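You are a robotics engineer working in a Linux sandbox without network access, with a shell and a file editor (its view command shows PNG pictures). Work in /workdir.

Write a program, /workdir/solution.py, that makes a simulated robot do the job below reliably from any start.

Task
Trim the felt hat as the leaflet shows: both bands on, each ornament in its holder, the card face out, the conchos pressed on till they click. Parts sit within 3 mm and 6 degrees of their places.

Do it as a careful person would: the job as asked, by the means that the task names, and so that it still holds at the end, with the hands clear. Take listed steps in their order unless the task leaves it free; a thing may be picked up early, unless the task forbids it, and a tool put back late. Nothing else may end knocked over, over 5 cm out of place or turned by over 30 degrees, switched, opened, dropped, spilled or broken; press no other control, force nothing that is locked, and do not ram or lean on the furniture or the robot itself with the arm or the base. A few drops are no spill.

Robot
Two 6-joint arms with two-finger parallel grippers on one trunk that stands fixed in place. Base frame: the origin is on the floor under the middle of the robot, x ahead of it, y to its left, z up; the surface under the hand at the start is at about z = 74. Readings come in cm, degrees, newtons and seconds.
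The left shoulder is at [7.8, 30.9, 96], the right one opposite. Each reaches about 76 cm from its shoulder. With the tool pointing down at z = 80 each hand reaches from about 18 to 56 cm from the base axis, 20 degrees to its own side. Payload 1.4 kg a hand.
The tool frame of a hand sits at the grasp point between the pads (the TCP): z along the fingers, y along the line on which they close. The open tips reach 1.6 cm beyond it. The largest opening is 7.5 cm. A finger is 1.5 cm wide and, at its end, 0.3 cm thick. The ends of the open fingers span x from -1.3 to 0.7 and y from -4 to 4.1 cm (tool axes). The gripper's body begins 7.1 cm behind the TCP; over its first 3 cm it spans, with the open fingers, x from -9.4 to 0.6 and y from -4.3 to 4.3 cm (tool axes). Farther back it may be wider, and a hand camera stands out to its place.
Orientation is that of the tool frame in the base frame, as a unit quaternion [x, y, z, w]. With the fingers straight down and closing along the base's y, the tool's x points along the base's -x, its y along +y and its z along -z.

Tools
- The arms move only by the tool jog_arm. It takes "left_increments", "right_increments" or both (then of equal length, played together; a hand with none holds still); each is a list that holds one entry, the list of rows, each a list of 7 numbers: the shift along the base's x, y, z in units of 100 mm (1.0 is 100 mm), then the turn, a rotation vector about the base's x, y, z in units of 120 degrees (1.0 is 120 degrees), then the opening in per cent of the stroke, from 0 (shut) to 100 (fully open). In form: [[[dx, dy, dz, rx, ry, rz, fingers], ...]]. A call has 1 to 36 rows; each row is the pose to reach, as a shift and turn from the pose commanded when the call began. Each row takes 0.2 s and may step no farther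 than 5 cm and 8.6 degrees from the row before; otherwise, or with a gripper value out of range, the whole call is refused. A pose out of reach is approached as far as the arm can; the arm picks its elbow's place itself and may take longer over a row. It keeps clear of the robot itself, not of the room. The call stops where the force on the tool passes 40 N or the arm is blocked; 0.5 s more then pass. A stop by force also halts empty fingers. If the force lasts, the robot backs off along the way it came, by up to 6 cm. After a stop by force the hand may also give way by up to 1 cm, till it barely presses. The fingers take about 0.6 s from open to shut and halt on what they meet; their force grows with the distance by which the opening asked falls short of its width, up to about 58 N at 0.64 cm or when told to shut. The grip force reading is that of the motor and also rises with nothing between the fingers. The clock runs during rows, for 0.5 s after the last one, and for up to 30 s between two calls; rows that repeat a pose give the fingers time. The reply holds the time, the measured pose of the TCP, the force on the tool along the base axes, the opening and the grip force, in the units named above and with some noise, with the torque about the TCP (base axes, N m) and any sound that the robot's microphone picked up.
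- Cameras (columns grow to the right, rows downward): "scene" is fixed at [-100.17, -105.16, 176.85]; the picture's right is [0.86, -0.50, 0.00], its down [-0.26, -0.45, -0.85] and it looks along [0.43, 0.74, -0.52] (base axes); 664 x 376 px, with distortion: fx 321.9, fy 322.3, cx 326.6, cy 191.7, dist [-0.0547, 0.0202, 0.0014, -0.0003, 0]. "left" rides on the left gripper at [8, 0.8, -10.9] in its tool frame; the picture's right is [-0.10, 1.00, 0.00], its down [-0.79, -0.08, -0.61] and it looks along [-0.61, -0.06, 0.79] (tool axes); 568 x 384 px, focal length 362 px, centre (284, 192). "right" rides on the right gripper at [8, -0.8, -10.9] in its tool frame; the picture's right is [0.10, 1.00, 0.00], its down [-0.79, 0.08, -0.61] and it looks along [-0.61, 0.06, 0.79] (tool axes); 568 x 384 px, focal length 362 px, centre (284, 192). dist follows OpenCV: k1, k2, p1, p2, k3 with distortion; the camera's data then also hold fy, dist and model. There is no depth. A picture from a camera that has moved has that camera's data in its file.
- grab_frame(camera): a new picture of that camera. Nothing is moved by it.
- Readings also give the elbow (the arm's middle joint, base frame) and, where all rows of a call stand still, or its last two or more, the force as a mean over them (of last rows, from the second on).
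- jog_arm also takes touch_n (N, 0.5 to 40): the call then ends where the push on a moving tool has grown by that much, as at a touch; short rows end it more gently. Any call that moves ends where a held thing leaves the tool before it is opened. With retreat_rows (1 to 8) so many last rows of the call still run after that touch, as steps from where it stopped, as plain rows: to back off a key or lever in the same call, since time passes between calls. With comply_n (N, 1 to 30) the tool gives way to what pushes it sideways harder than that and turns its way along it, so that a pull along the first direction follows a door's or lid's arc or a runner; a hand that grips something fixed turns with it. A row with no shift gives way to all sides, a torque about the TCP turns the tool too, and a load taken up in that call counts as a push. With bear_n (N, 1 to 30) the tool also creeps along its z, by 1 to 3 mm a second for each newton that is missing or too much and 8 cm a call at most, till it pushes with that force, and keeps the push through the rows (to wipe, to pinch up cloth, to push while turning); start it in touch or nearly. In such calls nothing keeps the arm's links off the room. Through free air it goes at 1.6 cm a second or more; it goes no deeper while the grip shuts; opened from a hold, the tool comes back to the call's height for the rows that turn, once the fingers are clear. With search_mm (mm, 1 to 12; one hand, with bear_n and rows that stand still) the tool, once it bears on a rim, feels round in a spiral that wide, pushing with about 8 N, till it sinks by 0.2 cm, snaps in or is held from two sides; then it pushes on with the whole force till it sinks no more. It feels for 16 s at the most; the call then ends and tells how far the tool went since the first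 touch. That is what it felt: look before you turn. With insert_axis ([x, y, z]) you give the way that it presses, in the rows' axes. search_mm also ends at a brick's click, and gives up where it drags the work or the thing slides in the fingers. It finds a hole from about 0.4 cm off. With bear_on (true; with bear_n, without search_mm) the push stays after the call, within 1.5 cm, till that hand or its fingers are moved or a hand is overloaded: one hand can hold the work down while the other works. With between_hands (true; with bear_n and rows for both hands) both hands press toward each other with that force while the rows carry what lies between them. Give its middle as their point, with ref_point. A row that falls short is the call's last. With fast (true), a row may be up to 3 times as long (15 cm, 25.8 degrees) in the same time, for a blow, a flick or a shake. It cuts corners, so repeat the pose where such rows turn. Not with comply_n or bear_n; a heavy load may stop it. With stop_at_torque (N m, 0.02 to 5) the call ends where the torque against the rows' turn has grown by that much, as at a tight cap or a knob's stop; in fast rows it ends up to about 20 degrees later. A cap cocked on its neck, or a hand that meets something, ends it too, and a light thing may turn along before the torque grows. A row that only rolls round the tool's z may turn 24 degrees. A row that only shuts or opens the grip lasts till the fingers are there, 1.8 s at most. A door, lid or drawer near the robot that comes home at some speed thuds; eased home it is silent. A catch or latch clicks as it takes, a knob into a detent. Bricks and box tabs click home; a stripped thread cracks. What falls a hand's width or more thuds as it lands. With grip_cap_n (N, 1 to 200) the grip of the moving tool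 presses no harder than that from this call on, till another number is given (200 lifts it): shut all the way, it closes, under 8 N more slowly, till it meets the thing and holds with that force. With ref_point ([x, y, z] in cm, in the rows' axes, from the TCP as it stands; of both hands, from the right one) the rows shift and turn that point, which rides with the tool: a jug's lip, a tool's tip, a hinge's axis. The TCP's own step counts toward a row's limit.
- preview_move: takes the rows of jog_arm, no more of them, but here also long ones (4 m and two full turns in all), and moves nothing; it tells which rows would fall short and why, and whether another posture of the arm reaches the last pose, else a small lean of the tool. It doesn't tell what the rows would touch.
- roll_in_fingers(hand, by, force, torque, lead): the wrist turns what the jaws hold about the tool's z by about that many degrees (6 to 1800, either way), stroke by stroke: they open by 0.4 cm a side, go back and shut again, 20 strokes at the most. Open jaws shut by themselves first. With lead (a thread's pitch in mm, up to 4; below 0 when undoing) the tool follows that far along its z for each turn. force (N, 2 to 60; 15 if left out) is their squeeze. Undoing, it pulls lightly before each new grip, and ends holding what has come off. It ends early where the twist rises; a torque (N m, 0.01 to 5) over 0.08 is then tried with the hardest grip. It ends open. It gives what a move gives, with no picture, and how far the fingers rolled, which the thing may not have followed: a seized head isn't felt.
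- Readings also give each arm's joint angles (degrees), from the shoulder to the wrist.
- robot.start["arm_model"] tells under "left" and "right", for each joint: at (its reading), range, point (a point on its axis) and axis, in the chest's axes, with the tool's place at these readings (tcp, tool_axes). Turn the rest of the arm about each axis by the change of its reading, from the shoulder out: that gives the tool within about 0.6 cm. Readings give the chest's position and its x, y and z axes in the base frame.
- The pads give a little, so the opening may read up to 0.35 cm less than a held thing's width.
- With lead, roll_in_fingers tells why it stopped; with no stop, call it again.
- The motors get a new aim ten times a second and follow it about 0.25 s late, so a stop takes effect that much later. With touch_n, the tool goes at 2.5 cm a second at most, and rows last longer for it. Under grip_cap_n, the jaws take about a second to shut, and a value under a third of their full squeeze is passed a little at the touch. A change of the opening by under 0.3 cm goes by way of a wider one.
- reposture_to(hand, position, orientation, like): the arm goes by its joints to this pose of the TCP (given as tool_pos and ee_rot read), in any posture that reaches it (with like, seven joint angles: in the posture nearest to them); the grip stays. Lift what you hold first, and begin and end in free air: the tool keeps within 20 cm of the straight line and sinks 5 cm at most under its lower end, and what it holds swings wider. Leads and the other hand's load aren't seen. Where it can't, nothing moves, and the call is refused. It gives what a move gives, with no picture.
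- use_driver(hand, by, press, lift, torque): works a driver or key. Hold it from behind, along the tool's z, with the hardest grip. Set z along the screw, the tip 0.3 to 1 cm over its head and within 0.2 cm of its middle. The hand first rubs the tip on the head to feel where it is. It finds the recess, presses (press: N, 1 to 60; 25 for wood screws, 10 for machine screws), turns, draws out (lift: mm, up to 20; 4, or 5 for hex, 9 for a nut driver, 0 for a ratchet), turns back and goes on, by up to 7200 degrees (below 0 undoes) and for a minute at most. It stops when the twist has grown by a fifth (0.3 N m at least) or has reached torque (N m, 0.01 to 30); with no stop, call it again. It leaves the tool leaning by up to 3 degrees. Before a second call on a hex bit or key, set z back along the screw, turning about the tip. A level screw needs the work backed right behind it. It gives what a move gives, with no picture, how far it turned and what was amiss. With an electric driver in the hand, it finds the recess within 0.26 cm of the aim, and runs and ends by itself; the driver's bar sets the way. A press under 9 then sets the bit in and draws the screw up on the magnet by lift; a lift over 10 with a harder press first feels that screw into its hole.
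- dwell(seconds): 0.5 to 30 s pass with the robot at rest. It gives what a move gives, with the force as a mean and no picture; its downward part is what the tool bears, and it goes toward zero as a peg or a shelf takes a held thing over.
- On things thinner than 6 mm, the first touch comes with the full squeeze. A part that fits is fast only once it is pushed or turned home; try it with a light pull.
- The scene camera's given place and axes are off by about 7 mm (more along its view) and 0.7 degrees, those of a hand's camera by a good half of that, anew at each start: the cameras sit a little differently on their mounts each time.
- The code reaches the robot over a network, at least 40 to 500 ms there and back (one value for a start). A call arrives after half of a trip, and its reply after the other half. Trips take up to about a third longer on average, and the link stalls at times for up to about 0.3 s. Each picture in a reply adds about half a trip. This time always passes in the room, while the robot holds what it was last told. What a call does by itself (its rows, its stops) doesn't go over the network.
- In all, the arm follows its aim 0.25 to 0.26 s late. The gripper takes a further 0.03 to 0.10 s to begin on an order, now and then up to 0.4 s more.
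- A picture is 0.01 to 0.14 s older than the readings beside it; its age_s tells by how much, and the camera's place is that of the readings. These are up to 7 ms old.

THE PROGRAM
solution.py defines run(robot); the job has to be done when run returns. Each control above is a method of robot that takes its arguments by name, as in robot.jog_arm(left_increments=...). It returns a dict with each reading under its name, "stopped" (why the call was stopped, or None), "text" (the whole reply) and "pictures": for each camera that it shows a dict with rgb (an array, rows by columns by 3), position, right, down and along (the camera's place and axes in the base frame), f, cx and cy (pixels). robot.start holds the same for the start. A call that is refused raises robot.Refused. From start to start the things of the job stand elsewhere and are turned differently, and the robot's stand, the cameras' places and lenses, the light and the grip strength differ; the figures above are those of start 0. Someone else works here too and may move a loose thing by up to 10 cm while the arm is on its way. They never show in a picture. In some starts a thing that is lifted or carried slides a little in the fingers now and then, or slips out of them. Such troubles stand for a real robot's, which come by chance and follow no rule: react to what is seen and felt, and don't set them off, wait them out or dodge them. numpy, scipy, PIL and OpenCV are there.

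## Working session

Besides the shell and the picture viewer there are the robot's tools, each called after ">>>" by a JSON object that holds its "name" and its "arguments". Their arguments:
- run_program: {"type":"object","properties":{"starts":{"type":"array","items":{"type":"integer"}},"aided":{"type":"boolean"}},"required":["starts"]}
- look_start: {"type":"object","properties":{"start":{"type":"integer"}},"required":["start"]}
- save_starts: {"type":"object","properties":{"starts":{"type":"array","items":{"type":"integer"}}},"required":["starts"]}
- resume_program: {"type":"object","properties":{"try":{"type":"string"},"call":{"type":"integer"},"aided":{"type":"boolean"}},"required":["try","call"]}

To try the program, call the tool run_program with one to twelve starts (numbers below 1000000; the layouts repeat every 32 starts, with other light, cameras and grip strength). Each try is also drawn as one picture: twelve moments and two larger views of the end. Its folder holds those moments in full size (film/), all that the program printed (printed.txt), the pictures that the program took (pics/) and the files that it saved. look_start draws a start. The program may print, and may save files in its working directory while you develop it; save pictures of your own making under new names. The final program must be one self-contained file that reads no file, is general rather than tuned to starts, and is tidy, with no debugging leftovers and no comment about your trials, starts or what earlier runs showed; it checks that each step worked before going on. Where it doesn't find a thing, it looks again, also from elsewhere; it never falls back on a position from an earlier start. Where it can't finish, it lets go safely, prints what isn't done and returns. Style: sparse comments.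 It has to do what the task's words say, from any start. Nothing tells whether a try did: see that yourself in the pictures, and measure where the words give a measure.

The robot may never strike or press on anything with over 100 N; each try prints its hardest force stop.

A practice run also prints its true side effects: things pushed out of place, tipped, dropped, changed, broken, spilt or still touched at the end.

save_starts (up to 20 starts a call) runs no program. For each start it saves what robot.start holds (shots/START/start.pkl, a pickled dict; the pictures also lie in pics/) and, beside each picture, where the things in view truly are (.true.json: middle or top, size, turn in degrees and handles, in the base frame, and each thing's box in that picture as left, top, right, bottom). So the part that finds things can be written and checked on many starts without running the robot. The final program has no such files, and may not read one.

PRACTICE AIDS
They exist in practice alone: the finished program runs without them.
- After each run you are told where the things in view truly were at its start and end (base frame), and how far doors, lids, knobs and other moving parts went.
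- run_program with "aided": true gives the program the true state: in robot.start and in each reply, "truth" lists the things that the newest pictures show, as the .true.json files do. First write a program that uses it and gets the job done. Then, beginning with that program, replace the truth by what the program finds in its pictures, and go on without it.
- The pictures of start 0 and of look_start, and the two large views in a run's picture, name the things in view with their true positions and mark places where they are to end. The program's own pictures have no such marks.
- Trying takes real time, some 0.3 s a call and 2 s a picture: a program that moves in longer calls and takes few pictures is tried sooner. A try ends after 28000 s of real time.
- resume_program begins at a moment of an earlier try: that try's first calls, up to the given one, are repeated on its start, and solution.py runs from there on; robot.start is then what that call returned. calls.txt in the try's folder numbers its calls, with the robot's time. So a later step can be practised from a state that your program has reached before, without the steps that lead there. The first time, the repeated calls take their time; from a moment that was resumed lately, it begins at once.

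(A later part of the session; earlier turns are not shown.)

>>> {"name": "run_program", "arguments": {"starts": [361,355,366,368,369,370,371,373,375,380,382,383], "aided": true}}

```text
start 361: the program ran to its end; ended at 1150 s after 726 calls; force stops 0; side effects: none; picture: runs/045_start361/film.png
truly, at the start (base frame, cm): western felt hat middle [39.3, -9.6, 79.6], turned -88.0 degrees; leather hat band middle [27.0, 24.2, 76.2], turned -83.0 degrees; turquoise bead hat band middle [27.9, -40.7, 76.0], turned -90.0 degrees; barred pheasant feather middle [44.2, 24.0, 82.6], turned -91.0 degrees; teal feather middle [44.3, 12.4, 82.0], turned -91.0 degrees; red feather middle [44.3, 29.8, 81.4], turned -91.0 degrees; dried button flower middle [44.2, 18.2, 80.3], turned -91.0 degrees; star hat pick middle [44.4, -49.1, 78.7], turned -89.0 degrees; heart hat pick middle [44.3, -37.5, 78.5], turned -89.0 degrees; daisy hat pick middle [44.3, -43.3, 78.6], turned -89.0 degrees; small playing card middle [44.0, -31.9, 77.8], turned -90.0 degrees; silver concho middle [44.7, 41.7, 74.5], turned -13.0 degrees; hat pick board middle [32.4, -40.7, 75.5], turned -90.0 degrees; feather board middle [32.5, 21.3, 75.9], turned -91.0 degrees
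truly, at the end (base frame, cm): western felt hat middle [40.5, -10.1, 79.6], turned -89.0 degrees; leather hat band middle [39.9, -10.1, 75.9], turned -87.0 degrees; turquoise bead hat band middle [40.4, -10.1, 77.7], turned -91.0 degrees; barred pheasant feather middle [37.7, 0.5, 82.6], turned -104.0 degrees; teal feather middle [34.3, -1.1, 82.0], turned -101.0 degrees; red feather middle [32.7, -3.9, 81.4], turned -96.0 degrees; dried button flower middle [31.3, -7.1, 80.3], turned -92.0 degrees; star hat pick middle [32.9, -16.4, 78.7], turned -80.0 degrees; heart hat pick middle [35.5, -19.0, 78.5], turned -75.0 degrees; daisy hat pick middle [38.7, -20.6, 78.6], turned -69.0 degrees; small playing card middle [31.0, -11.0, 77.8], turned -89.0 degrees; silver concho middle [40.7, -23.9, 75.1], turned -60.0 degrees; silver concho middle [36.3, -23.0, 75.1], turned -72.0 degrees; silver concho middle [45.1, -22.9, 75.1], turned -52.0 degrees; hat pick board middle [32.3, -40.7, 75.5], turned -90.0 degrees; feather board middle [32.5, 21.3, 75.9], turned -91.0 degrees
not done [] 1150

start 355: the program ran to its end; ended at 990 s after 649 calls; force stops 0; side effects: none; picture: runs/045_start355/film.png
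truly, at the start (base frame, cm): western felt hat middle [36.2, -14.2, 79.6], turned -90.0 degrees; leather hat band middle [27.2, 17.4, 76.2], turned -95.0 degrees; turquoise bead hat band middle [27.5, -47.3, 76.0], turned -81.0 degrees; barred pheasant feather middle [42.8, 19.3, 82.6], turned -95.0 degrees; teal feather middle [42.1, 7.7, 82.0], turned -95.0 degrees; red feather middle [43.3, 25.1, 81.4], turned -95.0 degrees; dried button flower middle [42.4, 13.5, 80.3], turned -95.0 degrees; heart hat pick middle [43.3, -41.7, 78.5], turned -81.0 degrees; small playing card middle [42.1, -36.2, 77.8], turned -81.0 degrees; silver concho middle [53.3, 19.1, 74.5], turned 161.0 degrees; silver concho middle [49.7, 8.8, 74.5], turned 60.0 degrees; feather board middle [31.0, 17.5, 75.9], turned -95.0 degrees; hat pick board middle [32.0, -46.6, 75.5], turned -81.0 degrees; hat trimming leaflet middle [64.5, -13.6, 87.3], turned -87.0 degrees
truly, at the end (base frame, cm): western felt hat middle [36.1, -13.7, 79.6], turned -90.0 degrees; leather hat band middle [35.4, -13.7, 75.9], turned -89.0 degrees; turquoise bead hat band middle [36.0, -13.7, 77.7], turned -92.0 degrees; barred pheasant feather middle [33.2, -3.3, 82.6], turned -107.0 degrees; teal feather middle [30.2, -5.3, 81.9], turned -102.0 degrees; red feather middle [28.3, -7.0, 81.4], turned -97.0 degrees; dried button flower middle [26.9, -10.4, 80.3], turned -93.0 degrees; star hat pick middle [28.4, -20.0, 78.7], turned -82.0 degrees; heart hat pick middle [30.7, -22.5, 78.5], turned -76.0 degrees; daisy hat pick middle [34.0, -24.1, 78.6], turned -70.0 degrees; small playing card middle [26.5, -14.4, 77.8], turned -90.0 degrees; silver concho middle [40.5, -26.6, 75.1], turned -29.0 degrees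; silver concho middle [31.6, -26.6, 75.1], turned -94.0 degrees; silver concho middle [36.1, -27.5, 75.1], turned 0.0 degrees; hat pick board middle [32.0, -46.6, 75.5], turned -81.0 degrees; feather board middle [31.0, 17.5, 75.9], turned -95.0 degrees
not done [] 989

start 366: the program ran to its end; ended at 1087 s after 652 calls; force stops 0; side effects: none; picture: runs/045_start366/film.png
truly, at the start (base frame, cm): western felt hat middle [35.6, -9.5, 79.6], turned -91.0 degrees; leather hat band middle [28.3, 22.9, 76.2], turned -86.0 degrees; turquoise bead hat band middle [28.6, -41.2, 76.0], turned -86.0 degrees; barred pheasant feather middle [43.3, 27.2, 82.6], turned -86.0 degrees; teal feather middle [44.5, 15.7, 82.0], turned -86.0 degrees; dried button flower middle [43.8, 21.5, 80.3], turned -86.0 degrees; heart hat pick middle [44.8, -37.1, 78.5], turned -86.0 degrees; small playing card middle [44.2, -31.4, 77.8], turned -86.0 degrees; silver concho middle [46.7, 33.7, 75.1], turned -65.0 degrees; silver concho middle [41.4, 12.3, 75.3], turned 98.0 degrees; silver concho middle [47.7, 27.0, 74.9], turned 66.0 degrees; feather board middle [31.9, 23.6, 75.9], turned -86.0 degrees; hat pick board middle [33.0, -40.9, 75.5], turned -86.0 degrees; hat trimming leaflet middle [67.1, -9.1, 87.3], turned -94.0 degrees
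truly, at the end (base frame, cm): western felt hat middle [35.4, -9.7, 79.6], turned -92.0 degrees; leather hat band middle [34.7, -9.6, 75.9], turned -90.0 degrees; turquoise bead hat band middle [35.4, -9.7, 77.7], turned -93.0 degrees; barred pheasant feather middle [32.9, 0.9, 82.6], turned -108.0 degrees; teal feather middle [29.6, -0.2, 81.9], turned -103.0 degrees; red feather middle [27.9, -3.2, 81.4], turned -99.0 degrees; dried button flower middle [26.4, -6.3, 80.3], turned -95.0 degrees; star hat pick middle [27.5, -15.5, 78.7], turned -83.0 degrees; heart hat pick middle [29.9, -18.5, 78.5], turned -78.0 degrees; daisy hat pick middle [33.0, -20.1, 78.6], turned -72.0 degrees; small playing card middle [25.8, -10.1, 77.8], turned -91.0 degrees; silver concho middle [34.8, -23.5, 75.1], turned 172.0 degrees; silver concho middle [30.4, -22.3, 75.1], turned -156.0 degrees; silver concho middle [39.2, -22.7, 75.1], turned -23.0 degrees; hat pick board middle [33.0, -40.9, 75.5], turned -86.0 degrees; feather board middle [31.9, 23.6, 75.9], turned -86.0 degrees
not done [] 1087

start 368: the program ran to its end; ended at 1099 s after 739 calls; force stops 0; side effects: none; picture: runs/045_start368/film.png
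truly, at the start (base frame, cm): western felt hat middle [37.4, -4.5, 79.6], turned -90.0 degrees; leather hat band middle [27.6, 27.0, 76.2], turned -89.0 degrees; turquoise bead hat band middle [27.4, -36.0, 76.0], turned -93.0 degrees; barred pheasant feather middle [42.9, 30.5, 82.6], turned -89.0 degrees; teal feather middle [43.4, 18.9, 82.0], turned -89.0 degrees; red feather middle [42.8, 36.3, 81.4], turned -89.0 degrees; dried button flower middle [43.1, 24.7, 80.3], turned -89.0 degrees; star hat pick middle [43.4, -45.2, 78.7], turned -92.0 degrees; heart hat pick middle [44.0, -33.7, 78.5], turned -93.0 degrees; daisy hat pick middle [43.7, -39.5, 78.6], turned -92.0 degrees; small playing card middle [44.0, -28.0, 77.8], turned -93.0 degrees; silver concho middle [46.5, 40.2, 75.1], turned -12.0 degrees; silver concho middle [34.3, 45.3, 74.5], turned -104.0 degrees; hat pick board middle [31.9, -36.2, 75.5], turned -93.0 degrees; feather board middle [31.3, 27.5, 75.9], turned -89.0 degrees
truly, at the end (base frame, cm): western felt hat middle [37.4, -4.6, 79.6], turned -91.0 degrees; leather hat band middle [36.9, -4.8, 75.9], turned -91.0 degrees; turquoise bead hat band middle [37.4, -4.7, 77.7], turned -87.0 degrees; barred pheasant feather middle [35.1, 5.5, 82.6], turned -108.0 degrees; teal feather middle [31.8, 4.7, 81.9], turned -104.0 degrees; red feather middle [30.0, 1.5, 81.4], turned -99.0 degrees; dried button flower middle [28.3, -1.4, 80.3], turned -96.0 degrees; star hat pick middle [29.5, -10.6, 78.7], turned -84.0 degrees; heart hat pick middle [31.8, -13.4, 78.5], turned -79.0 degrees; daisy hat pick middle [35.1, -15.2, 78.6], turned -72.0 degrees; small playing card middle [27.9, -5.1, 77.8], turned -91.0 degrees; silver concho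 middle [41.7, -17.6, 75.1], turned -58.0 degrees; silver concho middle [37.2, -18.4, 75.1], turned 78.0 degrees; silver concho middle [32.8, -17.4, 75.1], turned -174.0 degrees; hat pick board middle [31.9, -36.2, 75.5], turned -93.0 degrees; feather board middle [31.3, 27.5, 75.9], turned -89.0 degrees
166 308 FAILED card the card sticks in its pocket
206 340 FAILED card the card sticks in its pocket
not done [] 1099

start 369: the program ran to its end; ended at 1356 s after 642 calls; force stops 0; side effects: none; picture: runs/045_start369/film.png
truly, at the start (base frame, cm): western felt hat middle [42.5, -4.0, 79.6], turned -90.0 degrees; leather hat band middle [33.8, 26.9, 76.2], turned -173.0 degrees; turquoise bead hat band middle [32.8, -36.5, 76.0], turned -87.0 degrees; barred pheasant feather middle [48.4, 31.5, 82.6], turned -87.0 degrees; teal feather middle [49.3, 20.0, 82.0], turned -87.0 degrees; red feather middle [48.1, 37.3, 81.4], turned -87.0 degrees; dried button flower middle [48.8, 25.8, 80.3], turned -87.0 degrees; star hat pick middle [49.7, -44.0, 78.7], turned -86.0 degrees; heart hat pick middle [49.1, -32.4, 78.5], turned -86.0 degrees; daisy hat pick middle [49.4, -38.2, 78.6], turned -86.0 degrees; silver concho middle [40.3, 41.6, 74.9], turned 180.0 degrees; hat pick board middle [37.3, -36.2, 75.5], turned -87.0 degrees; feather board middle [36.9, 28.1, 75.9], turned -87.0 degrees
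truly, at the end (base frame, cm): western felt hat middle [42.4, -4.1, 79.6], turned -90.0 degrees; leather hat band middle [41.7, -4.2, 75.9], turned -90.0 degrees; turquoise bead hat band middle [42.3, -4.1, 77.7], turned -90.0 degrees; barred pheasant feather middle [39.7, 5.9, 82.6], turned -106.0 degrees; teal feather middle [36.4, 5.0, 82.0], turned -103.0 degrees; red feather middle [34.8, 2.5, 81.4], turned -98.0 degrees; dried button flower middle [33.3, -0.7, 80.3], turned -94.0 degrees; star hat pick middle [34.5, -10.2, 78.7], turned -82.0 degrees; heart hat pick middle [37.0, -13.0, 78.5], turned -77.0 degrees; daisy hat pick middle [40.1, -14.7, 78.6], turned -72.0 degrees; small playing card middle [32.8, -4.7, 77.8], turned -90.0 degrees; silver concho middle [37.9, -17.0, 75.1], turned -4.0 degrees; silver concho middle [46.8, -17.0, 75.2], turned 27.0 degrees; silver concho middle [42.4, -17.9, 75.1], turned -50.0 degrees; hat pick board middle [37.3, -36.2, 75.5], turned -86.0 degrees; feather board middle [36.9, 28.1, 75.9], turned -87.0 degrees
not done [] 1355

start 370: the program ran to its end; ended at 1016 s after 664 calls; force stops 0; side effects: none; picture: runs/045_start370/film.png
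truly, at the start (base frame, cm): western felt hat middle [40.9, -19.5, 79.6], turned -89.0 degrees; leather hat band middle [32.1, 11.6, 76.2], turned -90.0 degrees; turquoise bead hat band middle [31.7, -50.7, 76.0], turned -88.0 degrees; barred pheasant feather middle [47.5, 14.7, 82.6], turned -90.0 degrees; teal feather middle [47.7, 3.1, 82.0], turned -90.0 degrees; red feather middle [47.5, 20.5, 81.4], turned -90.0 degrees; dried button flower middle [47.5, 8.9, 80.3], turned -90.0 degrees; heart hat pick middle [48.0, -47.0, 78.5], turned -88.0 degrees; small playing card middle [47.5, -41.3, 77.8], turned -88.0 degrees; silver concho middle [55.7, 7.2, 74.5], turned -155.0 degrees; silver concho middle [46.4, 29.1, 74.5], turned 93.0 degrees; silver concho middle [54.3, 0.0, 74.5], turned 23.0 degrees; hat pick board middle [36.2, -50.5, 75.5], turned -88.0 degrees; feather board middle [35.8, 12.0, 75.9], turned -90.0 degrees; hat trimming leaflet middle [72.4, -19.0, 87.3], turned -83.0 degrees
truly, at the end (base frame, cm): western felt hat middle [40.9, -19.4, 79.6], turned -89.0 degrees; leather hat band middle [40.3, -19.4, 75.9], turned -88.0 degrees; turquoise bead hat band middle [40.8, -19.4, 77.7], turned -90.0 degrees; barred pheasant feather middle [37.7, -8.5, 82.6], turned -106.0 degrees; teal feather middle [34.7, -10.4, 81.9], turned -101.0 degrees; red feather middle [32.6, -12.9, 81.4], turned -97.0 degrees; dried button flower middle [31.4, -16.2, 80.3], turned -92.0 degrees; star hat pick middle [33.4, -25.7, 78.7], turned -78.0 degrees; heart hat pick middle [35.9, -28.4, 78.5], turned -75.0 degrees; daisy hat pick middle [39.2, -29.9, 78.6], turned -70.0 degrees; small playing card middle [31.4, -20.2, 77.8], turned -87.0 degrees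; silver concho middle [45.5, -32.3, 75.1], turned 75.0 degrees; silver concho middle [36.6, -32.4, 75.1], turned 14.0 degrees; silver concho middle [41.0, -33.2, 75.1], turned 1.0 degrees; hat pick board middle [36.2, -50.5, 75.5], turned -88.0 degrees; feather board middle [35.8, 12.0, 75.9], turned -90.0 degrees
not done [] 1016

start 371: the program ran to its end; ended at 1039 s after 670 calls; force stops 0; side effects: none; picture: runs/045_start371/film.png
truly, at the start (base frame, cm): western felt hat middle [42.5, -9.0, 79.6], turned -90.0 degrees; leather hat band middle [33.6, 21.5, 76.2], turned -92.0 degrees; turquoise bead hat band middle [31.5, -39.9, 76.0], turned -88.0 degrees; barred pheasant feather middle [49.0, 24.3, 82.6], turned -92.0 degrees; teal feather middle [49.0, 12.7, 82.0], turned -92.0 degrees; red feather middle [49.2, 30.1, 81.4], turned -92.0 degrees; dried button flower middle [48.9, 18.5, 80.3], turned -92.0 degrees; star hat pick middle [48.3, -47.7, 78.7], turned -88.0 degrees; heart hat pick middle [47.9, -36.2, 78.5], turned -88.0 degrees; daisy hat pick middle [48.1, -41.9, 78.6], turned -88.0 degrees; small playing card middle [47.4, -30.5, 77.8], turned -88.0 degrees; silver concho middle [34.2, 26.6, 75.3], turned -92.0 degrees; silver concho middle [33.2, 41.4, 74.5], turned -112.0 degrees; hat pick board middle [36.0, -39.7, 75.5], turned -88.0 degrees; feather board middle [37.3, 21.8, 75.9], turned -92.0 degrees
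truly, at the end (base frame, cm): western felt hat middle [42.3, -8.2, 79.6], turned -90.0 degrees; leather hat band middle [41.8, -8.3, 75.9], turned -88.0 degrees; turquoise bead hat band middle [42.2, -8.2, 77.7], turned -89.0 degrees; barred pheasant feather middle [39.4, 1.9, 82.6], turned -106.0 degrees; teal feather middle [36.6, 0.4, 82.0], turned -102.0 degrees; red feather middle [34.4, -2.5, 81.4], turned -97.0 degrees; dried button flower middle [33.0, -5.3, 80.3], turned -92.0 degrees; star hat pick middle [34.7, -14.5, 78.7], turned -81.0 degrees; heart hat pick middle [37.3, -17.4, 78.5], turned -76.0 degrees; daisy hat pick middle [40.4, -18.9, 78.6], turned -70.0 degrees; small playing card middle [32.6, -9.1, 77.8], turned -88.0 degrees; silver concho middle [37.8, -21.1, 75.1], turned -173.0 degrees; silver concho middle [42.2, -22.0, 75.1], turned 168.0 degrees; silver concho middle [46.7, -21.1, 75.1], turned -106.0 degrees; hat pick board middle [36.0, -39.7, 75.5], turned -88.0 degrees; feather board middle [37.3, 21.8, 75.9], turned -92.0 degrees
not done [] 1038

start 373: the program ran to its end; ended at 1390 s after 863 calls; force stops 0; side effects: none; picture: runs/045_start373/film.png
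truly, at the start (base frame, cm): western felt hat middle [45.4, -8.4, 79.6], turned 178.0 degrees; leather hat band middle [37.2, 22.0, 76.2], turned -90.0 degrees; turquoise bead hat band middle [38.4, -38.3, 76.0], turned -93.0 degrees; barred pheasant feather middle [52.6, 25.2, 82.6], turned -90.0 degrees; teal feather middle [52.9, 13.6, 82.0], turned -90.0 degrees; red feather middle [52.6, 31.0, 81.4], turned -90.0 degrees; star hat pick middle [54.3, -47.8, 78.7], turned -93.0 degrees; heart hat pick middle [55.0, -36.3, 78.5], turned -93.0 degrees; daisy hat pick middle [54.6, -42.0, 78.6], turned -93.0 degrees; silver concho middle [52.1, 39.4, 74.5], turned -144.0 degrees; hat pick board middle [42.9, -38.6, 75.5], turned -93.0 degrees; feather board middle [41.0, 22.4, 75.9], turned -90.0 degrees
truly, at the end (base frame, cm): western felt hat middle [45.1, -7.8, 79.6], turned -91.0 degrees; leather hat band middle [44.5, -7.8, 75.9], turned -92.0 degrees; turquoise bead hat band middle [45.0, -7.7, 77.7], turned -90.0 degrees; barred pheasant feather middle [42.6, 2.6, 82.6], turned -109.0 degrees; teal feather middle [39.5, 1.7, 81.9], turned -105.0 degrees; red feather middle [37.3, -0.8, 81.4], turned -100.0 degrees; dried button flower middle [35.8, -3.8, 80.3], turned -96.0 degrees; star hat pick middle [37.1, -13.6, 78.7], turned -83.0 degrees; heart hat pick middle [39.5, -16.6, 78.5], turned -79.0 degrees; daisy hat pick middle [42.4, -18.2, 78.6], turned -73.0 degrees; small playing card middle [35.5, -8.2, 77.8], turned -92.0 degrees; silver concho middle [40.3, -20.6, 75.1], turned -5.0 degrees; silver concho middle [44.8, -21.6, 75.1], turned 74.0 degrees; hat pick board middle [42.9, -38.6, 75.5], turned -93.0 degrees; feather board middle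 [41.0, 22.4, 75.9], turned -90.0 degrees
350 611 FAILED concho 1 the concho 1 is not where it was
not done [] 1389

start 375: the program ran to its end; ended at 1396 s after 800 calls; force stops 0; side effects: none; picture: runs/045_start375/film.png
truly, at the start (base frame, cm): western felt hat middle [41.9, -13.1, 79.6], turned -88.0 degrees; leather hat band middle [31.4, 17.9, 76.2], turned 93.0 degrees; turquoise bead hat band middle [31.3, -47.0, 76.0], turned -82.0 degrees; barred pheasant feather middle [49.1, 20.8, 82.6], turned -90.0 degrees; teal feather middle [49.4, 9.2, 82.0], turned -90.0 degrees; red feather middle [49.2, 26.6, 81.4], turned -90.0 degrees; dried button flower middle [49.2, 15.0, 80.3], turned -90.0 degrees; star hat pick middle [48.7, -53.2, 78.7], turned -82.0 degrees; heart hat pick middle [47.2, -41.8, 78.5], turned -82.0 degrees; daisy hat pick middle [47.9, -47.5, 78.6], turned -82.0 degrees; small playing card middle [46.2, -36.2, 77.8], turned -82.0 degrees; silver concho middle [45.0, 35.8, 74.5], turned 52.0 degrees; silver concho middle [50.2, 35.1, 74.5], turned 111.0 degrees; hat pick board middle [35.8, -46.4, 75.5], turned -82.0 degrees; feather board middle [37.5, 18.0, 75.9], turned -90.0 degrees
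truly, at the end (base frame, cm): western felt hat middle [41.8, -13.0, 79.6], turned -89.0 degrees; leather hat band middle [41.3, -12.9, 75.9], turned -92.0 degrees; turquoise bead hat band middle [41.8, -13.0, 77.7], turned -89.0 degrees; barred pheasant feather middle [39.7, -2.5, 82.6], turned -110.0 degrees; teal feather middle [36.6, -3.4, 81.9], turned -106.0 degrees; red feather middle [34.6, -6.4, 81.4], turned -100.0 degrees; dried button flower middle [33.1, -9.3, 80.3], turned -96.0 degrees; star hat pick middle [33.9, -18.6, 78.7], turned -84.0 degrees; heart hat pick middle [36.2, -21.5, 78.5], turned -79.0 degrees; daisy hat pick middle [39.2, -23.3, 78.6], turned -74.0 degrees; small playing card middle [29.0, -13.0, 75.5], turned -88.0 degrees; silver concho middle [37.6, -25.9, 75.1], turned -16.0 degrees; silver concho middle [42.1, -26.7, 75.1], turned 73.0 degrees; hat pick board middle [35.9, -46.4, 75.5], turned -82.0 degrees; feather board middle [37.5, 18.0, 75.9], turned -90.0 degrees
217 434 FAILED card the card does not go into its pocket
not done [] 1396

start 380: the program ran to its end; ended at 1184 s after 740 calls; force stops 0; side effects: none; picture: runs/045_start380/film.png
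truly, at the start (base frame, cm): western felt hat middle [37.5, -14.0, 79.6], turned -90.0 degrees; leather hat band middle [27.1, 16.7, 76.2], turned -90.0 degrees; turquoise bead hat band middle [28.5, -46.1, 76.0], turned -85.0 degrees; barred pheasant feather middle [42.5, 19.8, 82.6], turned -90.0 degrees; teal feather middle [42.7, 8.2, 82.0], turned -90.0 degrees; red feather middle [42.6, 25.6, 81.4], turned -90.0 degrees; dried button flower middle [42.5, 14.0, 80.3], turned -90.0 degrees; star hat pick middle [45.7, -53.1, 78.7], turned -85.0 degrees; heart hat pick middle [44.7, -41.6, 78.5], turned -85.0 degrees; daisy hat pick middle [45.1, -47.4, 78.6], turned -85.0 degrees; small playing card middle [43.9, -36.0, 77.8], turned -85.0 degrees; silver concho middle [19.4, -8.8, 74.5], turned 85.0 degrees; silver concho middle [41.4, 37.1, 74.5], turned 90.0 degrees; silver concho middle [64.6, 12.5, 74.5], turned -143.0 degrees; feather board middle [30.8, 17.1, 75.9], turned -90.0 degrees; hat trimming leaflet middle [65.9, -13.5, 87.3], turned -89.0 degrees
truly, at the end (base frame, cm): western felt hat middle [39.2, -15.5, 79.6], turned -95.0 degrees; leather hat band middle [38.6, -15.4, 75.9], turned -93.0 degrees; turquoise bead hat band middle [39.1, -15.5, 77.7], turned -97.0 degrees; barred pheasant feather middle [37.0, -5.3, 82.6], turned -111.0 degrees; teal feather middle [33.8, -5.8, 81.9], turned -105.0 degrees; red feather middle [31.8, -8.7, 81.4], turned -101.0 degrees; dried button flower middle [29.9, -11.2, 80.3], turned -93.0 degrees; star hat pick middle [30.9, -21.3, 78.7], turned -86.0 degrees; heart hat pick middle [33.3, -24.0, 78.5], turned -80.0 degrees; daisy hat pick middle [36.4, -25.7, 78.6], turned -74.0 degrees; small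 playing card middle [29.6, -15.4, 77.8], turned -95.0 degrees; silver concho middle [42.5, -28.7, 75.1], turned 70.0 degrees; silver concho middle [33.7, -28.0, 75.1], turned 35.0 degrees; silver concho middle [38.0, -29.3, 75.1], turned 32.0 degrees; hat pick board middle [33.0, -45.7, 75.5], turned -85.0 degrees; feather board middle [30.8, 17.1, 75.9], turned -90.0 degrees
not done [] 1183

start 382: the program ran to its end; ended at 1041 s after 644 calls; force stops 0; side effects: none; picture: runs/045_start382/film.png
truly, at the start (base frame, cm): western felt hat middle [44.1, -9.6, 79.6], turned -87.0 degrees; leather hat band middle [33.8, 22.6, 76.2], turned -90.0 degrees; turquoise bead hat band middle [30.5, -41.7, 76.0], turned -88.0 degrees; barred pheasant feather middle [49.1, 25.8, 82.6], turned -90.0 degrees; teal feather middle [49.4, 14.2, 82.0], turned -90.0 degrees; red feather middle [49.2, 31.6, 81.4], turned -90.0 degrees; dried button flower middle [49.2, 20.0, 80.3], turned -90.0 degrees; star hat pick middle [47.3, -49.5, 78.7], turned -87.0 degrees; heart hat pick middle [46.8, -37.9, 78.5], turned -88.0 degrees; daisy hat pick middle [47.1, -43.7, 78.6], turned -87.0 degrees; small playing card middle [46.3, -32.3, 77.8], turned -88.0 degrees; silver concho middle [45.1, 39.9, 74.5], turned 19.0 degrees; silver concho middle [38.0, 43.1, 74.5], turned 177.0 degrees; hat pick board middle [35.0, -41.5, 75.5], turned -88.0 degrees; feather board middle [37.5, 23.0, 75.9], turned -90.0 degrees
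truly, at the end (base frame, cm): western felt hat middle [43.8, -9.0, 79.6], turned -87.0 degrees; leather hat band middle [43.3, -9.1, 75.9], turned -88.0 degrees; turquoise bead hat band middle [43.8, -9.0, 77.7], turned -87.0 degrees; barred pheasant feather middle [40.8, 1.1, 82.6], turned -106.0 degrees; teal feather middle [37.6, -0.2, 82.0], turned -101.0 degrees; red feather middle [35.9, -2.5, 81.4], turned -96.0 degrees; dried button flower middle [34.8, -6.1, 80.3], turned -92.0 degrees; star hat pick middle [36.3, -15.4, 78.7], turned -80.0 degrees; heart hat pick middle [38.8, -18.2, 78.5], turned -75.0 degrees; daisy hat pick middle [41.9, -19.6, 78.6], turned -70.0 degrees; small playing card middle [34.4, -10.0, 77.8], turned -88.0 degrees; silver concho middle [44.4, -22.7, 75.1], turned -29.0 degrees; silver concho middle [39.9, -22.0, 75.1], turned 119.0 degrees; silver concho middle [48.8, -21.6, 75.1], turned -117.0 degrees; hat pick board middle [34.9, -41.5, 75.5], turned -87.0 degrees; feather board middle [37.5, 23.0, 75.9], turned -90.0 degrees
not done [] 1040

start 383: the program ran to its end; ended at 1007 s after 652 calls; force stops 0; side effects: none; picture: runs/045_start383/film.png
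truly, at the start (base frame, cm): western felt hat middle [35.6, -8.9, 79.6], turned -89.0 degrees; leather hat band middle [27.3, 26.0, 76.2], turned -97.0 degrees; turquoise bead hat band middle [28.4, -40.1, 76.0], turned -89.0 degrees; teal feather middle [41.8, 15.8, 82.0], turned -97.0 degrees; red feather middle [43.6, 33.1, 81.4], turned -97.0 degrees; dried button flower middle [42.2, 21.6, 80.3], turned -97.0 degrees; heart hat pick middle [44.8, -36.8, 78.5], turned -89.0 degrees; small playing card middle [44.4, -31.1, 77.8], turned -89.0 degrees; silver concho middle [41.3, 37.7, 75.1], turned -171.0 degrees; silver concho middle [39.5, 11.5, 75.0], turned 8.0 degrees; silver concho middle [37.9, 16.8, 75.3], turned 85.0 degrees; feather board middle [31.0, 26.0, 75.9], turned -97.0 degrees; hat pick board middle [32.9, -40.0, 75.5], turned -89.0 degrees; hat trimming leaflet middle [68.0, -6.1, 87.3], turned -81.0 degrees
truly, at the end (base frame, cm): western felt hat middle [35.6, -9.0, 79.6], turned -88.0 degrees; leather hat band middle [35.0, -9.2, 75.9], turned -89.0 degrees; turquoise bead hat band middle [35.5, -9.0, 77.7], turned -86.0 degrees; barred pheasant feather middle [32.9, 1.2, 82.6], turned -107.0 degrees; teal feather middle [29.6, 0.1, 81.9], turned -102.0 degrees; red feather middle [27.9, -2.9, 81.4], turned -97.0 degrees; dried button flower middle [26.5, -6.0, 80.3], turned -95.0 degrees; star hat pick middle [27.9, -15.3, 78.7], turned -81.0 degrees; heart hat pick middle [30.1, -18.0, 78.5], turned -76.0 degrees; daisy hat pick middle [33.6, -19.6, 78.6], turned -71.0 degrees; small playing card middle [26.1, -9.9, 77.8], turned -89.0 degrees; silver concho middle [40.4, -21.7, 75.1], turned -16.0 degrees; silver concho middle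 [36.0, -22.8, 75.1], turned 159.0 degrees; silver concho middle [31.6, -22.0, 75.1], turned 87.0 degrees; hat pick board middle [32.9, -40.0, 75.5], turned -89.0 degrees; feather board middle [31.0, 25.9, 75.9], turned -97.0 degrees
not done [] 1007
```

```bash
cd /workdir && cat dev/tr.sh && grep -n -E "card|concho" runs/045_start375/trace.txt | cut -c1-190 | head -150
```

```text
#!/bin/bash
# tr.sh RUN_startS a b [width] [exclude-regex]
awk -v a=$2 -v b=$3 '{n=substr($1,2)+0; if(n>=a&&n<=b)print}' /workdir/runs/$1/trace.txt | grep -vE "${5:-^NOTHING}" | sed 's/  */ /g; s/\[ /[/g' | cut -c1-${4:-190}
54:[115 316s] sight card leather 18/24 pick bo 41/48 card 38/40 hat 62/65 [22.69 14.21  0.09  0.63 -0.35  9.03] | [23.11  4.95  3.3 ] 9.00 2 74.80
55:[115 316s] plan card 3.60 -0.00 10.00 5.20 0 0 0.00 | [23.11  4.95  3.3 ] 9.00 2 74.80
56:[118 323s] take card pick bo 23/24 card 14/20 hat 71/86 | [23.11  4.95  3.3 ] 9.00 2 74.80
57:[120 326s] take card pick bo 21/24 card 12/20 hat 65/74 | [23.11  4.95  3.3 ] 9.00 2 74.80
58:[126 335s] grip card 0.08 [-0.03  0.05  0.05  0.31 -0.41 -0.49] | [23.11  5.05  3.3 ] 11.00 1 74.80
59:[127 336s] draw card 0.40 [ 0.01  0.03  0.3  -0.05 -0.2   0.08] 95.75 ((35.80 -46.40 75.50) -82.00 0 (74.00 77.00)) | [23.11  5.05  3.5 ] 11.00 0 75.00
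60:[128 337s] draw card 1.40 [-0.04 -0.03  1.41  0.16 -0.07 -0.09] 94.68 ((35.80 -46.40 75.50) -82.00 0 (74.00 77.00)) | [23.11  5.05  4.6 ] 11.00 0 76.10
61:[129 338s] draw card 2.40 [ 0.12  0.1   2.48 -0.09 -0.33 -0.03] 93.75 ((35.80 -46.40 75.50) -82.00 0 (74.00 77.00)) | [23.11  5.15  5.7 ] 10.00 0 77.20
62:[130 339s] draw card 3.40 [ 0.04 -0.08  3.46 -0.02 -0.38 -0.04] 93.04 ((35.80 -46.40 75.50) -82.00 0 (74.00 77.00)) | [23.11  5.05  6.7 ] 11.00 1 78.20
63:[131 340s] draw card 4.40 [ 0.15  0.08  4.57 -0.21 -0.4   0.12] 91.63 ((35.80 -46.40 75.50) -82.00 0 (74.00 77.00)) | [23.21  5.16  7.8 ] 11.00 1 79.30
64:[132 340s] drawn card True 23 26 26 | [23.11  5.05  7.9 ] 10.00 0 79.40
65:[136 350s] look card leather 49/72 hat 13/20 | [ 0.96 -9.73  7.3 ] 0.00 12 78.50
66:[139 353s] look card leather 35/58 hat 13/20 | [ 0.56 -9.74  6.2 ] 1.00 12 77.40
67:[141 355s] look card leather 24/46 hat 13/19 | [ 0.46 -9.54  5.5 ] 0.00 12 76.70
68:[146 361s] dip card [[ 0.62  0.06 -0.61]
70:[148 362s] look card leather 20/35 hat 14/19 | [ 0.06 -9.45  4.5 ] 0.00 11 75.70
71:[148 362s] slid card [[ 0.31 -0.08 -0.52]
73:[149 364s] sink card [[ 0.33 -0.01 -0.58]
75:[150 365s] sink card [[ 0.13  0.02 -0.67]
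77:[151 366s] sink card [[ 0.08  0.03 -0.47]
79:[155 369s] look card leather 22/43 hat 15/20 | [ 1.06 -9.63  5.7 ] 0.00 12 76.90
80:[161 376s] dip card [[0.6  0.22 0.17]
82:[166 381s] look card leather 16/35 hat 13/19 | [ 0.75 -9.24  5.7 ] 0.00 12 76.90
83:[172 388s] dip card [[0.8  0.26 0.55]
85:[177 392s] look card leather 16/35 hat 14/19 | [ 0.55 -9.24  5.8 ] 0.00 14 76.90
86:[183 399s] dip card [[0.78 0.31 0.68]
88:[188 403s] look card leather 16/33 hat 14/19 | [ 0.55 -9.24  5.8 ] 0.00 14 76.90
89:[194 410s] dip card [[0.73 0.25 0.59]
91:[199 414s] look card leather 17/34 hat 14/19 | [ 0.55 -9.14  5.8 ] 0.00 14 76.90
92:[205 421s] dip card [[0.79 0.19 0.67]
94:[210 425s] look card leather 17/34 hat 14/19 | [ 0.55 -9.24  5.7 ] 0.00 14 76.90
95:[216 433s] dip card [[0.87 0.23 0.61]
97:[217 434s] FAILED card the card does not go into its pocket | [ 0.55 -9.14  5.7 ] 0.00 13 76.90
98:[221 439s] look card leather 46/71 hat 12/18 | [  1.18 -10.63   5.5 ] 0.00 13 76.70
99:[221 439s] refit card (18.75 16) [-0.02 -0.01  0.    0.11 -0.19  0.07] | [  1.18 -10.63   5.5 ] 0.00 13 76.70
100:[225 443s] look card leather 45/68 hat 12/18 | [  0.47 -10.04   5.2 ] 0.00 12 76.40
101:[229 447s] look card leather 41/55 hat 13/19 | [ 0.37 -9.95  5.  ] 0.00 11 76.20
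102:[233 452s] dip card [[ 0.59 -0.43 -1.05]
104:[235 453s] look card leather 25/45 hat 14/19 | [-0.24 -9.86  3.6 ] 1.00 10 74.80
105:[235 453s] slid card [[-0.01 -0.53 -1.22]
107:[237 454s] look card leather 32/54 hat 12/18 | [-0.34 -9.76  3.7 ] 1.00 10 75.00
108:[237 454s] slid card [[-0.12 -0.48 -1.04]
110:[238 456s] sink card [[-0.12 -0.43 -1.03]
112:[239 457s] sink card [[-0.04 -0.63 -1.42]
114:[240 457s] look card leather 24/46 hat 14/19 | [-0.13 -9.95  3.2 ] 1.00 6 74.50
115:[243 460s] look card leather 31/48 hat 13/18 | [ 0.16 -9.85  3.  ] 3.00 1 74.50
117:[245 462s] look card leather 33/51 hat 13/19 | [ 0.26 -9.85  3.  ] 4.00 2 74.50
119:[247 464s] look card leather 32/52 hat 13/19 | [ 0.26 -9.85  3.  ] 4.00 2 74.50
121:[247 464s] release card [-0.1  -0.59  0.1  -2.    0.17  3.36] | [ 0.26 -9.85  3.  ] 4.00 2 74.50
122:[253 476s] sight card feather 39/40 leather 142/165 pick bo 14/14 card 0/45 hat 108/121 [0. 0. 0. 0. 0. 0.] | [  0.52 -12.84   1.  ] 3.00 71 74.50
123:[255 481s] sight card feather 57/66 leather 133/182 card 0/57 hat 75/85 [0. 0. 0. 0. 0. 0.] | [  0.52 -12.84   1.  ] 3.00 71 74.50
124:[257 487s] sight card leather 151/180 pick bo 21/31 card 0/57 hat 76/82 [0. 0. 0. 0. 0. 0.] | [  0.52 -12.84   1.  ] 3.00 71 74.50
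125:[259 492s] sight card feather 23/24 leather 143/158 card 29/56 hat 94/105 [ 0.03 -0.21 -0.16  3.32 -0.95 -0.85] | [  0.52 -12.84   1.  ] 3.00 71 74.50
126:[259 492s] DONE card | [  0.52 -12.84   1.  ] 3.00 71 74.50
127:[264 506s] inspect concho 1 ((62 0) (61 0)) [44.98 35.91 74.  ] ([45.  35.8 74.5] 0)
128:[264 506s] fetch concho 1 0.00 left 0.00
129:[267 512s] take concho 1 feather 20/25 concho  36/40
130:[269 514s] take concho 1 feather 20/22 concho  36/40
131:[273 520s] grip concho 1 2.25 [-0.   -0.02  0.16  0.28 -0.15 -0.23]
132:[275 522s] refit concho 1 (31.25 29) [ 0.01 -0.04 -0.05 -0.04  0.01 -0.  ]
133:[275 522s] relay concho 1 0.80 left [26. -2. 74.]
134:[278 533s] refit concho 1 (27.50 26) [ 0.01  0.01 -0.03 -0.08 -0.22 -0.  ]
135:[286 557s] take concho 1 feather 0/10 leather 39/48 hat 18/22 concho  30/39
136:[288 560s] take concho 1 feather 0/9 leather 32/41 hat 17/19 concho  28/39
137:[295 569s] grip concho 1 2.26 [ 0.   -0.06  0.1   0.27 -0.19  0.02]
138:[297 571s] refit concho 1 (27.50 22) [ 0.03  0.04  0.    0.05 -0.46  0.01]
139:[300 583s] look concho 1 leather 13/27 pick bo 0/10 hat 48/60
140:[300 583s] refit concho 1 (28.75 23) [ 0.02 -0.   -0.02 -0.17 -0.12 -0.03]
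141:[302 585s] look concho 1 leather 14/28 hat 38/52
142:[302 585s] refit concho 1 (27.50 24) [ 0.02 -0.   -0.01 -0.13  0.27 -0.02]
143:[304 587s] look concho 1 leather 15/28 hat 39/48
144:[304 587s] refit concho 1 (27.50 24) [ 0.02 -0.   -0.02 -0.1   0.22 -0.02]
152:[316 600s] look concho 1 leather 0/27 hat 41/50
153:[316 600s] refit concho 1 (28.75 26) [ 0.02  0.   -0.01 -0.25  0.26 -0.05]
156:[326 613s] check concho 1 leather 14/26 pick bo 0/11 hat 48/52 concho  30/38 ([12.82 -4.42  1.1 ] 0)
157:[326 613s] DONE concho 1
158:[332 630s] inspect concho 2 ((62 0) (61 0)) [50.11 35.17 74.01] ([50.2 35.1 74.5] 0)
159:[332 630s] fetch concho 2 0.00 left 0.00
160:[335 635s] take concho 2 feather 0/10 concho  35/40
161:[337 637s] take concho 2 feather 0/14 concho  38/40
162:[344 647s] grip concho 2 2.25 [-0.02  0.   -0.1  -0.21 -0.1   0.1 ]
163:[346 649s] refit concho 2 (31.25 27) [ 0.04 -0.04 -0.02  0.01 -0.3   0.  ]
164:[346 649s] relay concho 2 0.00 left [26. -2. 74.]
165:[349 663s] refit concho 2 (25.00 23) [ 0.01  0.   -0.02  0.05 -0.07  0.  ]
166:[357 686s] take concho 2 feather 0/10 leather 44/53 hat 25/30 concho  28/40
167:[360 690s] take concho 2 feather 0/9 leather 36/43 hat 22/25 concho  24/40
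168:[365 698s] grip concho 2 2.25 [ 0.18  0.03  0.09 -0.17  0.53 -0.01]
169:[367 700s] refit concho 2 (26.25 27) [ 0.15  0.02 -0.28 -0.11 -0.7   0.  ]
170:[370 713s] look concho 2 leather 0/23 pick bo 0/9 hat 42/47
171:[370 713s] refit concho 2 (40.00 34) [ 0.05 -0.01 -0.07  0.06 -0.08 -0.  ]
172:[373 717s] look concho 2 leather 12/22 pick bo 0/8 hat 38/46
173:[373 717s] refit concho 2 (40.00 31) [ 0.02 -0.   -0.03 -0.09  0.1  -0.  ]
174:[375 719s] look concho 2 leather 13/23 hat 36/39
175:[375 719s] refit concho 2 (41.25 33) [ 0.01  0.   -0.01 -0.07  0.06  0.  ]
181:[389 734s] look concho 2 leather 12/23 hat 38/44
182:[389 734s] refit concho 2 (38.75 31) [ 0.   -0.   -0.01 -0.02  0.06 -0.  ]
188:[402 748s] look concho 2 leather 12/23 hat 33/41
189:[402 748s] refit concho 2 (40.00 33) [ 0.01 -0.   -0.01 -0.05  0.11 -0.  ]
197:[418 766s] look concho 2 leather 0/23 hat 38/43
198:[418 766s] refit concho 2 (41.25 33) [ 0.    0.   -0.   -0.04  0.06  0.  ]
200:[427 778s] check concho 2 leather 0/22 pick bo 0/9 hat 41/42 concho  33/40 ([13.8   0.06  1.1 ] 0)
201:[427 778s] DONE concho 2
202:[433 796s] inspect concho 3 ((59 0) (56 0)) [21.55 -9.18 74.  ] ([21.8 -9.5 74.5] 0)
203:[433 796s] fetch concho 3 0.80 right 10.00
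204:[436 801s] take concho 3 leather 57/64 hat 0/15 concho  31/38
205:[439 806s] take concho 3 leather 39/47 hat 0/14 concho  26/39
206:[448 818s] grip concho 3 2.29 [-0.26 -0.14  0.07 -0.06 -0.08 -0.04]
207:[450 820s] refit concho 3 (27.50 23) [-0.04  0.04 -0.04 -0.03 -0.99 -0.01]
208:[453 832s] look concho 3 pick bo 13/13 hat 27/38
209:[453 832s] refit concho 3 (31.25 23) [ 0.03  0.   -0.02 -0.13 -0.32 -0.03]
210:[457 835s] look concho 3 pick bo 0/11 hat 33/37
211:[457 835s] refit concho 3 (30.00 24) [ 0.02 -0.01 -0.01  0.09  0.11  0.02]
212:[460 838s] look concho 3 pick bo 0/9 hat 31/31
213:[460 838s] refit concho 3 (30.00 26) [ 0.01 -0.   -0.01  0.1  -0.04  0.02]
215:[469 848s] look concho 3 pick bo 0/10 hat 29/33
216:[469 848s] refit concho 3 (30.00 25) [ 0.01  0.   -0.01 -0.06  0.11 -0.01]
218:[478 858s] check concho 3 hat 33/34 concho  27/38 ([12.78  4.48  1.1 ] 0)
219:[478 858s] DONE concho 3
```

```bash
cd /workdir && sed -n 65,121p runs/045_start375/trace.txt | sed 's/  */ /g' | cut -c1-170; grep -n -B2 -A14 "^POCKET\|def card_edges" dev/src/20_models.py | head -80; grep -n "pocket" -i dev/src/20_models.py dev/src/25_shapes.py
```

```text
[136 350s] look card leather 49/72 hat 13/20 | [ 0.96 -9.73 7.3 ] 0.00 12 78.50
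[139 353s] look card leather 35/58 hat 13/20 | [ 0.56 -9.74 6.2 ] 1.00 12 77.40
[141 355s] look card leather 24/46 hat 13/19 | [ 0.46 -9.54 5.5 ] 0.00 12 76.70
[146 361s] dip card [[ 0.62 0.06 -0.61]
 [ 4.33 0.08 0.23]] | [ 0.46 -9.44 4.5 ] 0.00 13 75.60
[148 362s] look card leather 20/35 hat 14/19 | [ 0.06 -9.45 4.5 ] 0.00 11 75.70
[148 362s] slid card [[ 0.31 -0.08 -0.52]
 [ 4.04 -0.08 0.21]] | [ 0.06 -9.45 4.5 ] 0.00 11 75.70
[149 364s] sink card [[ 0.33 -0.01 -0.58]
 [ 4.09 -0.02 -0.03]] | [ 0.56 -9.34 4.7 ] 0.00 9 75.90
[150 365s] sink card [[ 0.13 0.02 -0.67]
 [ 3.91 0. -0.32]] | [ 0.56 -9.44 4.5 ] 0.00 6 75.80
[151 366s] sink card [[ 0.08 0.03 -0.47]
 [ 3.88 0. -0.36]] | [ 0.66 -9.44 4.6 ] 0.00 2 76.10
[155 369s] look card leather 22/43 hat 15/20 | [ 1.06 -9.63 5.7 ] 0.00 12 76.90
[161 376s] dip card [[0.6 0.22 0.17]
 [4.33 0.18 0.92]] | [ 0.75 -9.24 5.7 ] 0.00 12 76.90
[166 381s] look card leather 16/35 hat 13/19 | [ 0.75 -9.24 5.7 ] 0.00 12 76.90
[172 388s] dip card [[0.8 0.26 0.55]
 [4.51 0.25 1.38]] | [ 0.65 -9.14 5.7 ] 0.00 13 76.90
[177 392s] look card leather 16/35 hat 14/19 | [ 0.55 -9.24 5.8 ] 0.00 14 76.90
[183 399s] dip card [[0.78 0.31 0.68]
 [4.49 0.28 1.54]] | [ 0.55 -9.14 5.7 ] 0.00 14 76.90
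[188 403s] look card leather 16/33 hat 14/19 | [ 0.55 -9.24 5.8 ] 0.00 14 76.90
[194 410s] dip card [[0.73 0.25 0.59]
 [4.43 0.24 1.45]] | [ 0.55 -9.14 5.7 ] 0.00 14 76.90
[199 414s] look card leather 17/34 hat 14/19 | [ 0.55 -9.14 5.8 ] 0.00 14 76.90
[205 421s] dip card [[0.79 0.19 0.67]
 [4.5 0.18 1.49]] | [ 0.55 -9.24 5.7 ] 0.00 13 76.90
[210 425s] look card leather 17/34 hat 14/19 | [ 0.55 -9.24 5.7 ] 0.00 14 76.90
[216 433s] dip card [[0.87 0.23 0.61]
 [4.58 0.22 1.43]] | [ 0.55 -9.14 5.7 ] 0.00 13 76.90
[217 434s] FAILED card the card does not go into its pocket | [ 0.55 -9.14 5.7 ] 0.00 13 76.90
[221 439s] look card leather 46/71 hat 12/18 | [ 1.18 -10.63 5.5 ] 0.00 13 76.70
[221 439s] refit card (18.75 16) [-0.02 -0.01 0. 0.11 -0.19 0.07] | [ 1.18 -10.63 5.5 ] 0.00 13 76.70
[225 443s] look card leather 45/68 hat 12/18 | [ 0.47 -10.04 5.2 ] 0.00 12 76.40
[229 447s] look card leather 41/55 hat 13/19 | [ 0.37 -9.95 5. ] 0.00 11 76.20
[233 452s] dip card [[ 0.59 -0.43 -1.05]
 [ 4.32 -0.41 -0.29]] | [ 0.36 -9.75 3.8 ] 1.00 12 75.00
[235 453s] look card leather 25/45 hat 14/19 | [-0.24 -9.86 3.6 ] 1.00 10 74.80
[235 453s] slid card [[-0.01 -0.53 -1.22]
 [ 3.74 -0.52 -0.59]] | [-0.24 -9.86 3.6 ] 1.00 10 74.80
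[237 454s] look card leather 32/54 hat 12/18 | [-0.34 -9.76 3.7 ] 1.00 10 75.00
[237 454s] slid card [[-0.12 -0.48 -1.04]
 [ 3.64 -0.45 -0.44]] | [-0.34 -9.76 3.7 ] 1.00 10 75.00
[238 456s] sink card [[-0.12 -0.43 -1.03]
 [ 3.64 -0.41 -0.51]] | [-0.34 -9.76 3.7 ] 1.00 9 74.90
[239 457s] sink card [[-0.04 -0.63 -1.42]
 [ 3.75 -0.62 -1.09]] | [-0.13 -9.95 3.2 ] 1.00 6 74.50
[240 457s] look card leather 24/46 hat 14/19 | [-0.13 -9.95 3.2 ] 1.00 6 74.50
[243 460s] look card leather 31/48 hat 13/18 | [ 0.16 -9.85 3. ] 3.00 1 74.50
[243 460s] square -3.34 -3.22 ((41.30 -12.90 75.90) -91.00 0 (74.50 77.30)) ((41.70 -13.00 79.60) -89.00 0 (74.00 85.20))
[245 462s] look card leather 33/51 hat 13/19 | [ 0.26 -9.85 3. ] 4.00 2 74.50
[245 462s] square -3.22 -3.13 ((41.30 -12.90 75.90) -91.00 0 (74.50 77.30)) ((41.70 -13.00 79.60) -89.00 0 (74.00 85.20))
[247 464s] look card leather 32/52 hat 13/19 | [ 0.26 -9.85 3. ] 4.00 2 74.50
[247 464s] square -3.13 -3.25 ((41.30 -12.90 75.90) -91.00 0 (74.50 77.30)) ((41.70 -13.00 79.60) -89.00 0 (74.00 85.20))
[247 464s] release card [-0.1 -0.59 0.1 -2. 0.17 3.36] | [ 0.26 -9.85 3. ] 4.00 2 74.50
14-         'flower': (-3.52, -9.06, -4), 'star': (6.18, -7.92, 7.4), 'heart': (9.02, -5.47, 12.7),
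15-         'daisy': (10.66, -2.29, 18.4)}
16:POCKET = flat(0.645, -9.44, 0, 1)
17-STUDS = np.array([(12.92, -4.44), (13.83, 0), (12.92, 4.44)])
18-
19-
20-def edge(P, T, left, right, facing=(0, 0, 0), also=(0, 0, 0), radius=0, weight=1):
21-    """Rows of point, tangent, left and right colour, two normals that must face the camera, a rod's radius, weight."""
22-    parts = np.broadcast_arrays(*map(np.atleast_2d, (P, unit(np.array(T, float)), COLOUR[left], COLOUR[right], facing, also)))
23-    return np.c_[np.hstack(parts), np.tile((radius, weight), (len(parts[0]), 1))]
24-
25-
26-def oval(a, b, z, n, x=0, y=0):
27-    t = (np.arange(n) + 0.5) * 2 * np.pi / n
28-    return np.c_[x + a * np.cos(t), y + b * np.sin(t), z + 0 * t], unit(np.c_[-a * np.sin(t), b * np.cos(t), 0 * t])
29-
30-
--
164-
165-
166:def card_edges():
167-    rows = [plate([(-1.9, 0), (1.9, 0), (1.9, 6), (-1.9, 6), (-1.9, 0)], 0.05, 'ground', 8)]
168-    rows += [crease([(1.9 * side, 0, 0)] * 3, (0, 0, -1), (side, 0, 0), 'paper') for side in (1, -1)]
169-    for x, z, w, h, n in ((0, 3, 1.03, 1.4, 5), (-1.35, 5.42, 0.2, 0.28, 1)):
170-        P, T = line(upright([(x, z - h), (x + w, z), (x, z + h), (x - w, z), (x, z - h)]), n)
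171-        rows.append(edge(P - (0, 0.05, 0), T, 'red', 'paper', (0, -0.6, 0)))
172-    return np.vstack(rows)
173-
174-
175-def concho_edges():
176-    return np.r_[edge(*oval(0.55, 0.55, 0.85, 20), 'bead', 'silver', UP), sided(*oval(1.2, 1.2, 0.6, 24), 'ground', 'ground', -1),
177-                 sided(*oval(1.2, 1.2, 0, 24), 'ground', 'ground', 1)]
178-
179-
180-def leaflet_edges():
dev/src/20_models.py:16:POCKET = flat(0.645, -9.44, 0, 1)
dev/src/20_models.py:105:def pocket_edges():
dev/src/20_models.py:127:            placed(pocket_edges(), POCKET)]
dev/src/25_shapes.py:105:         'card': ('leather band', POCKET @ shift(z=0.25)),
```

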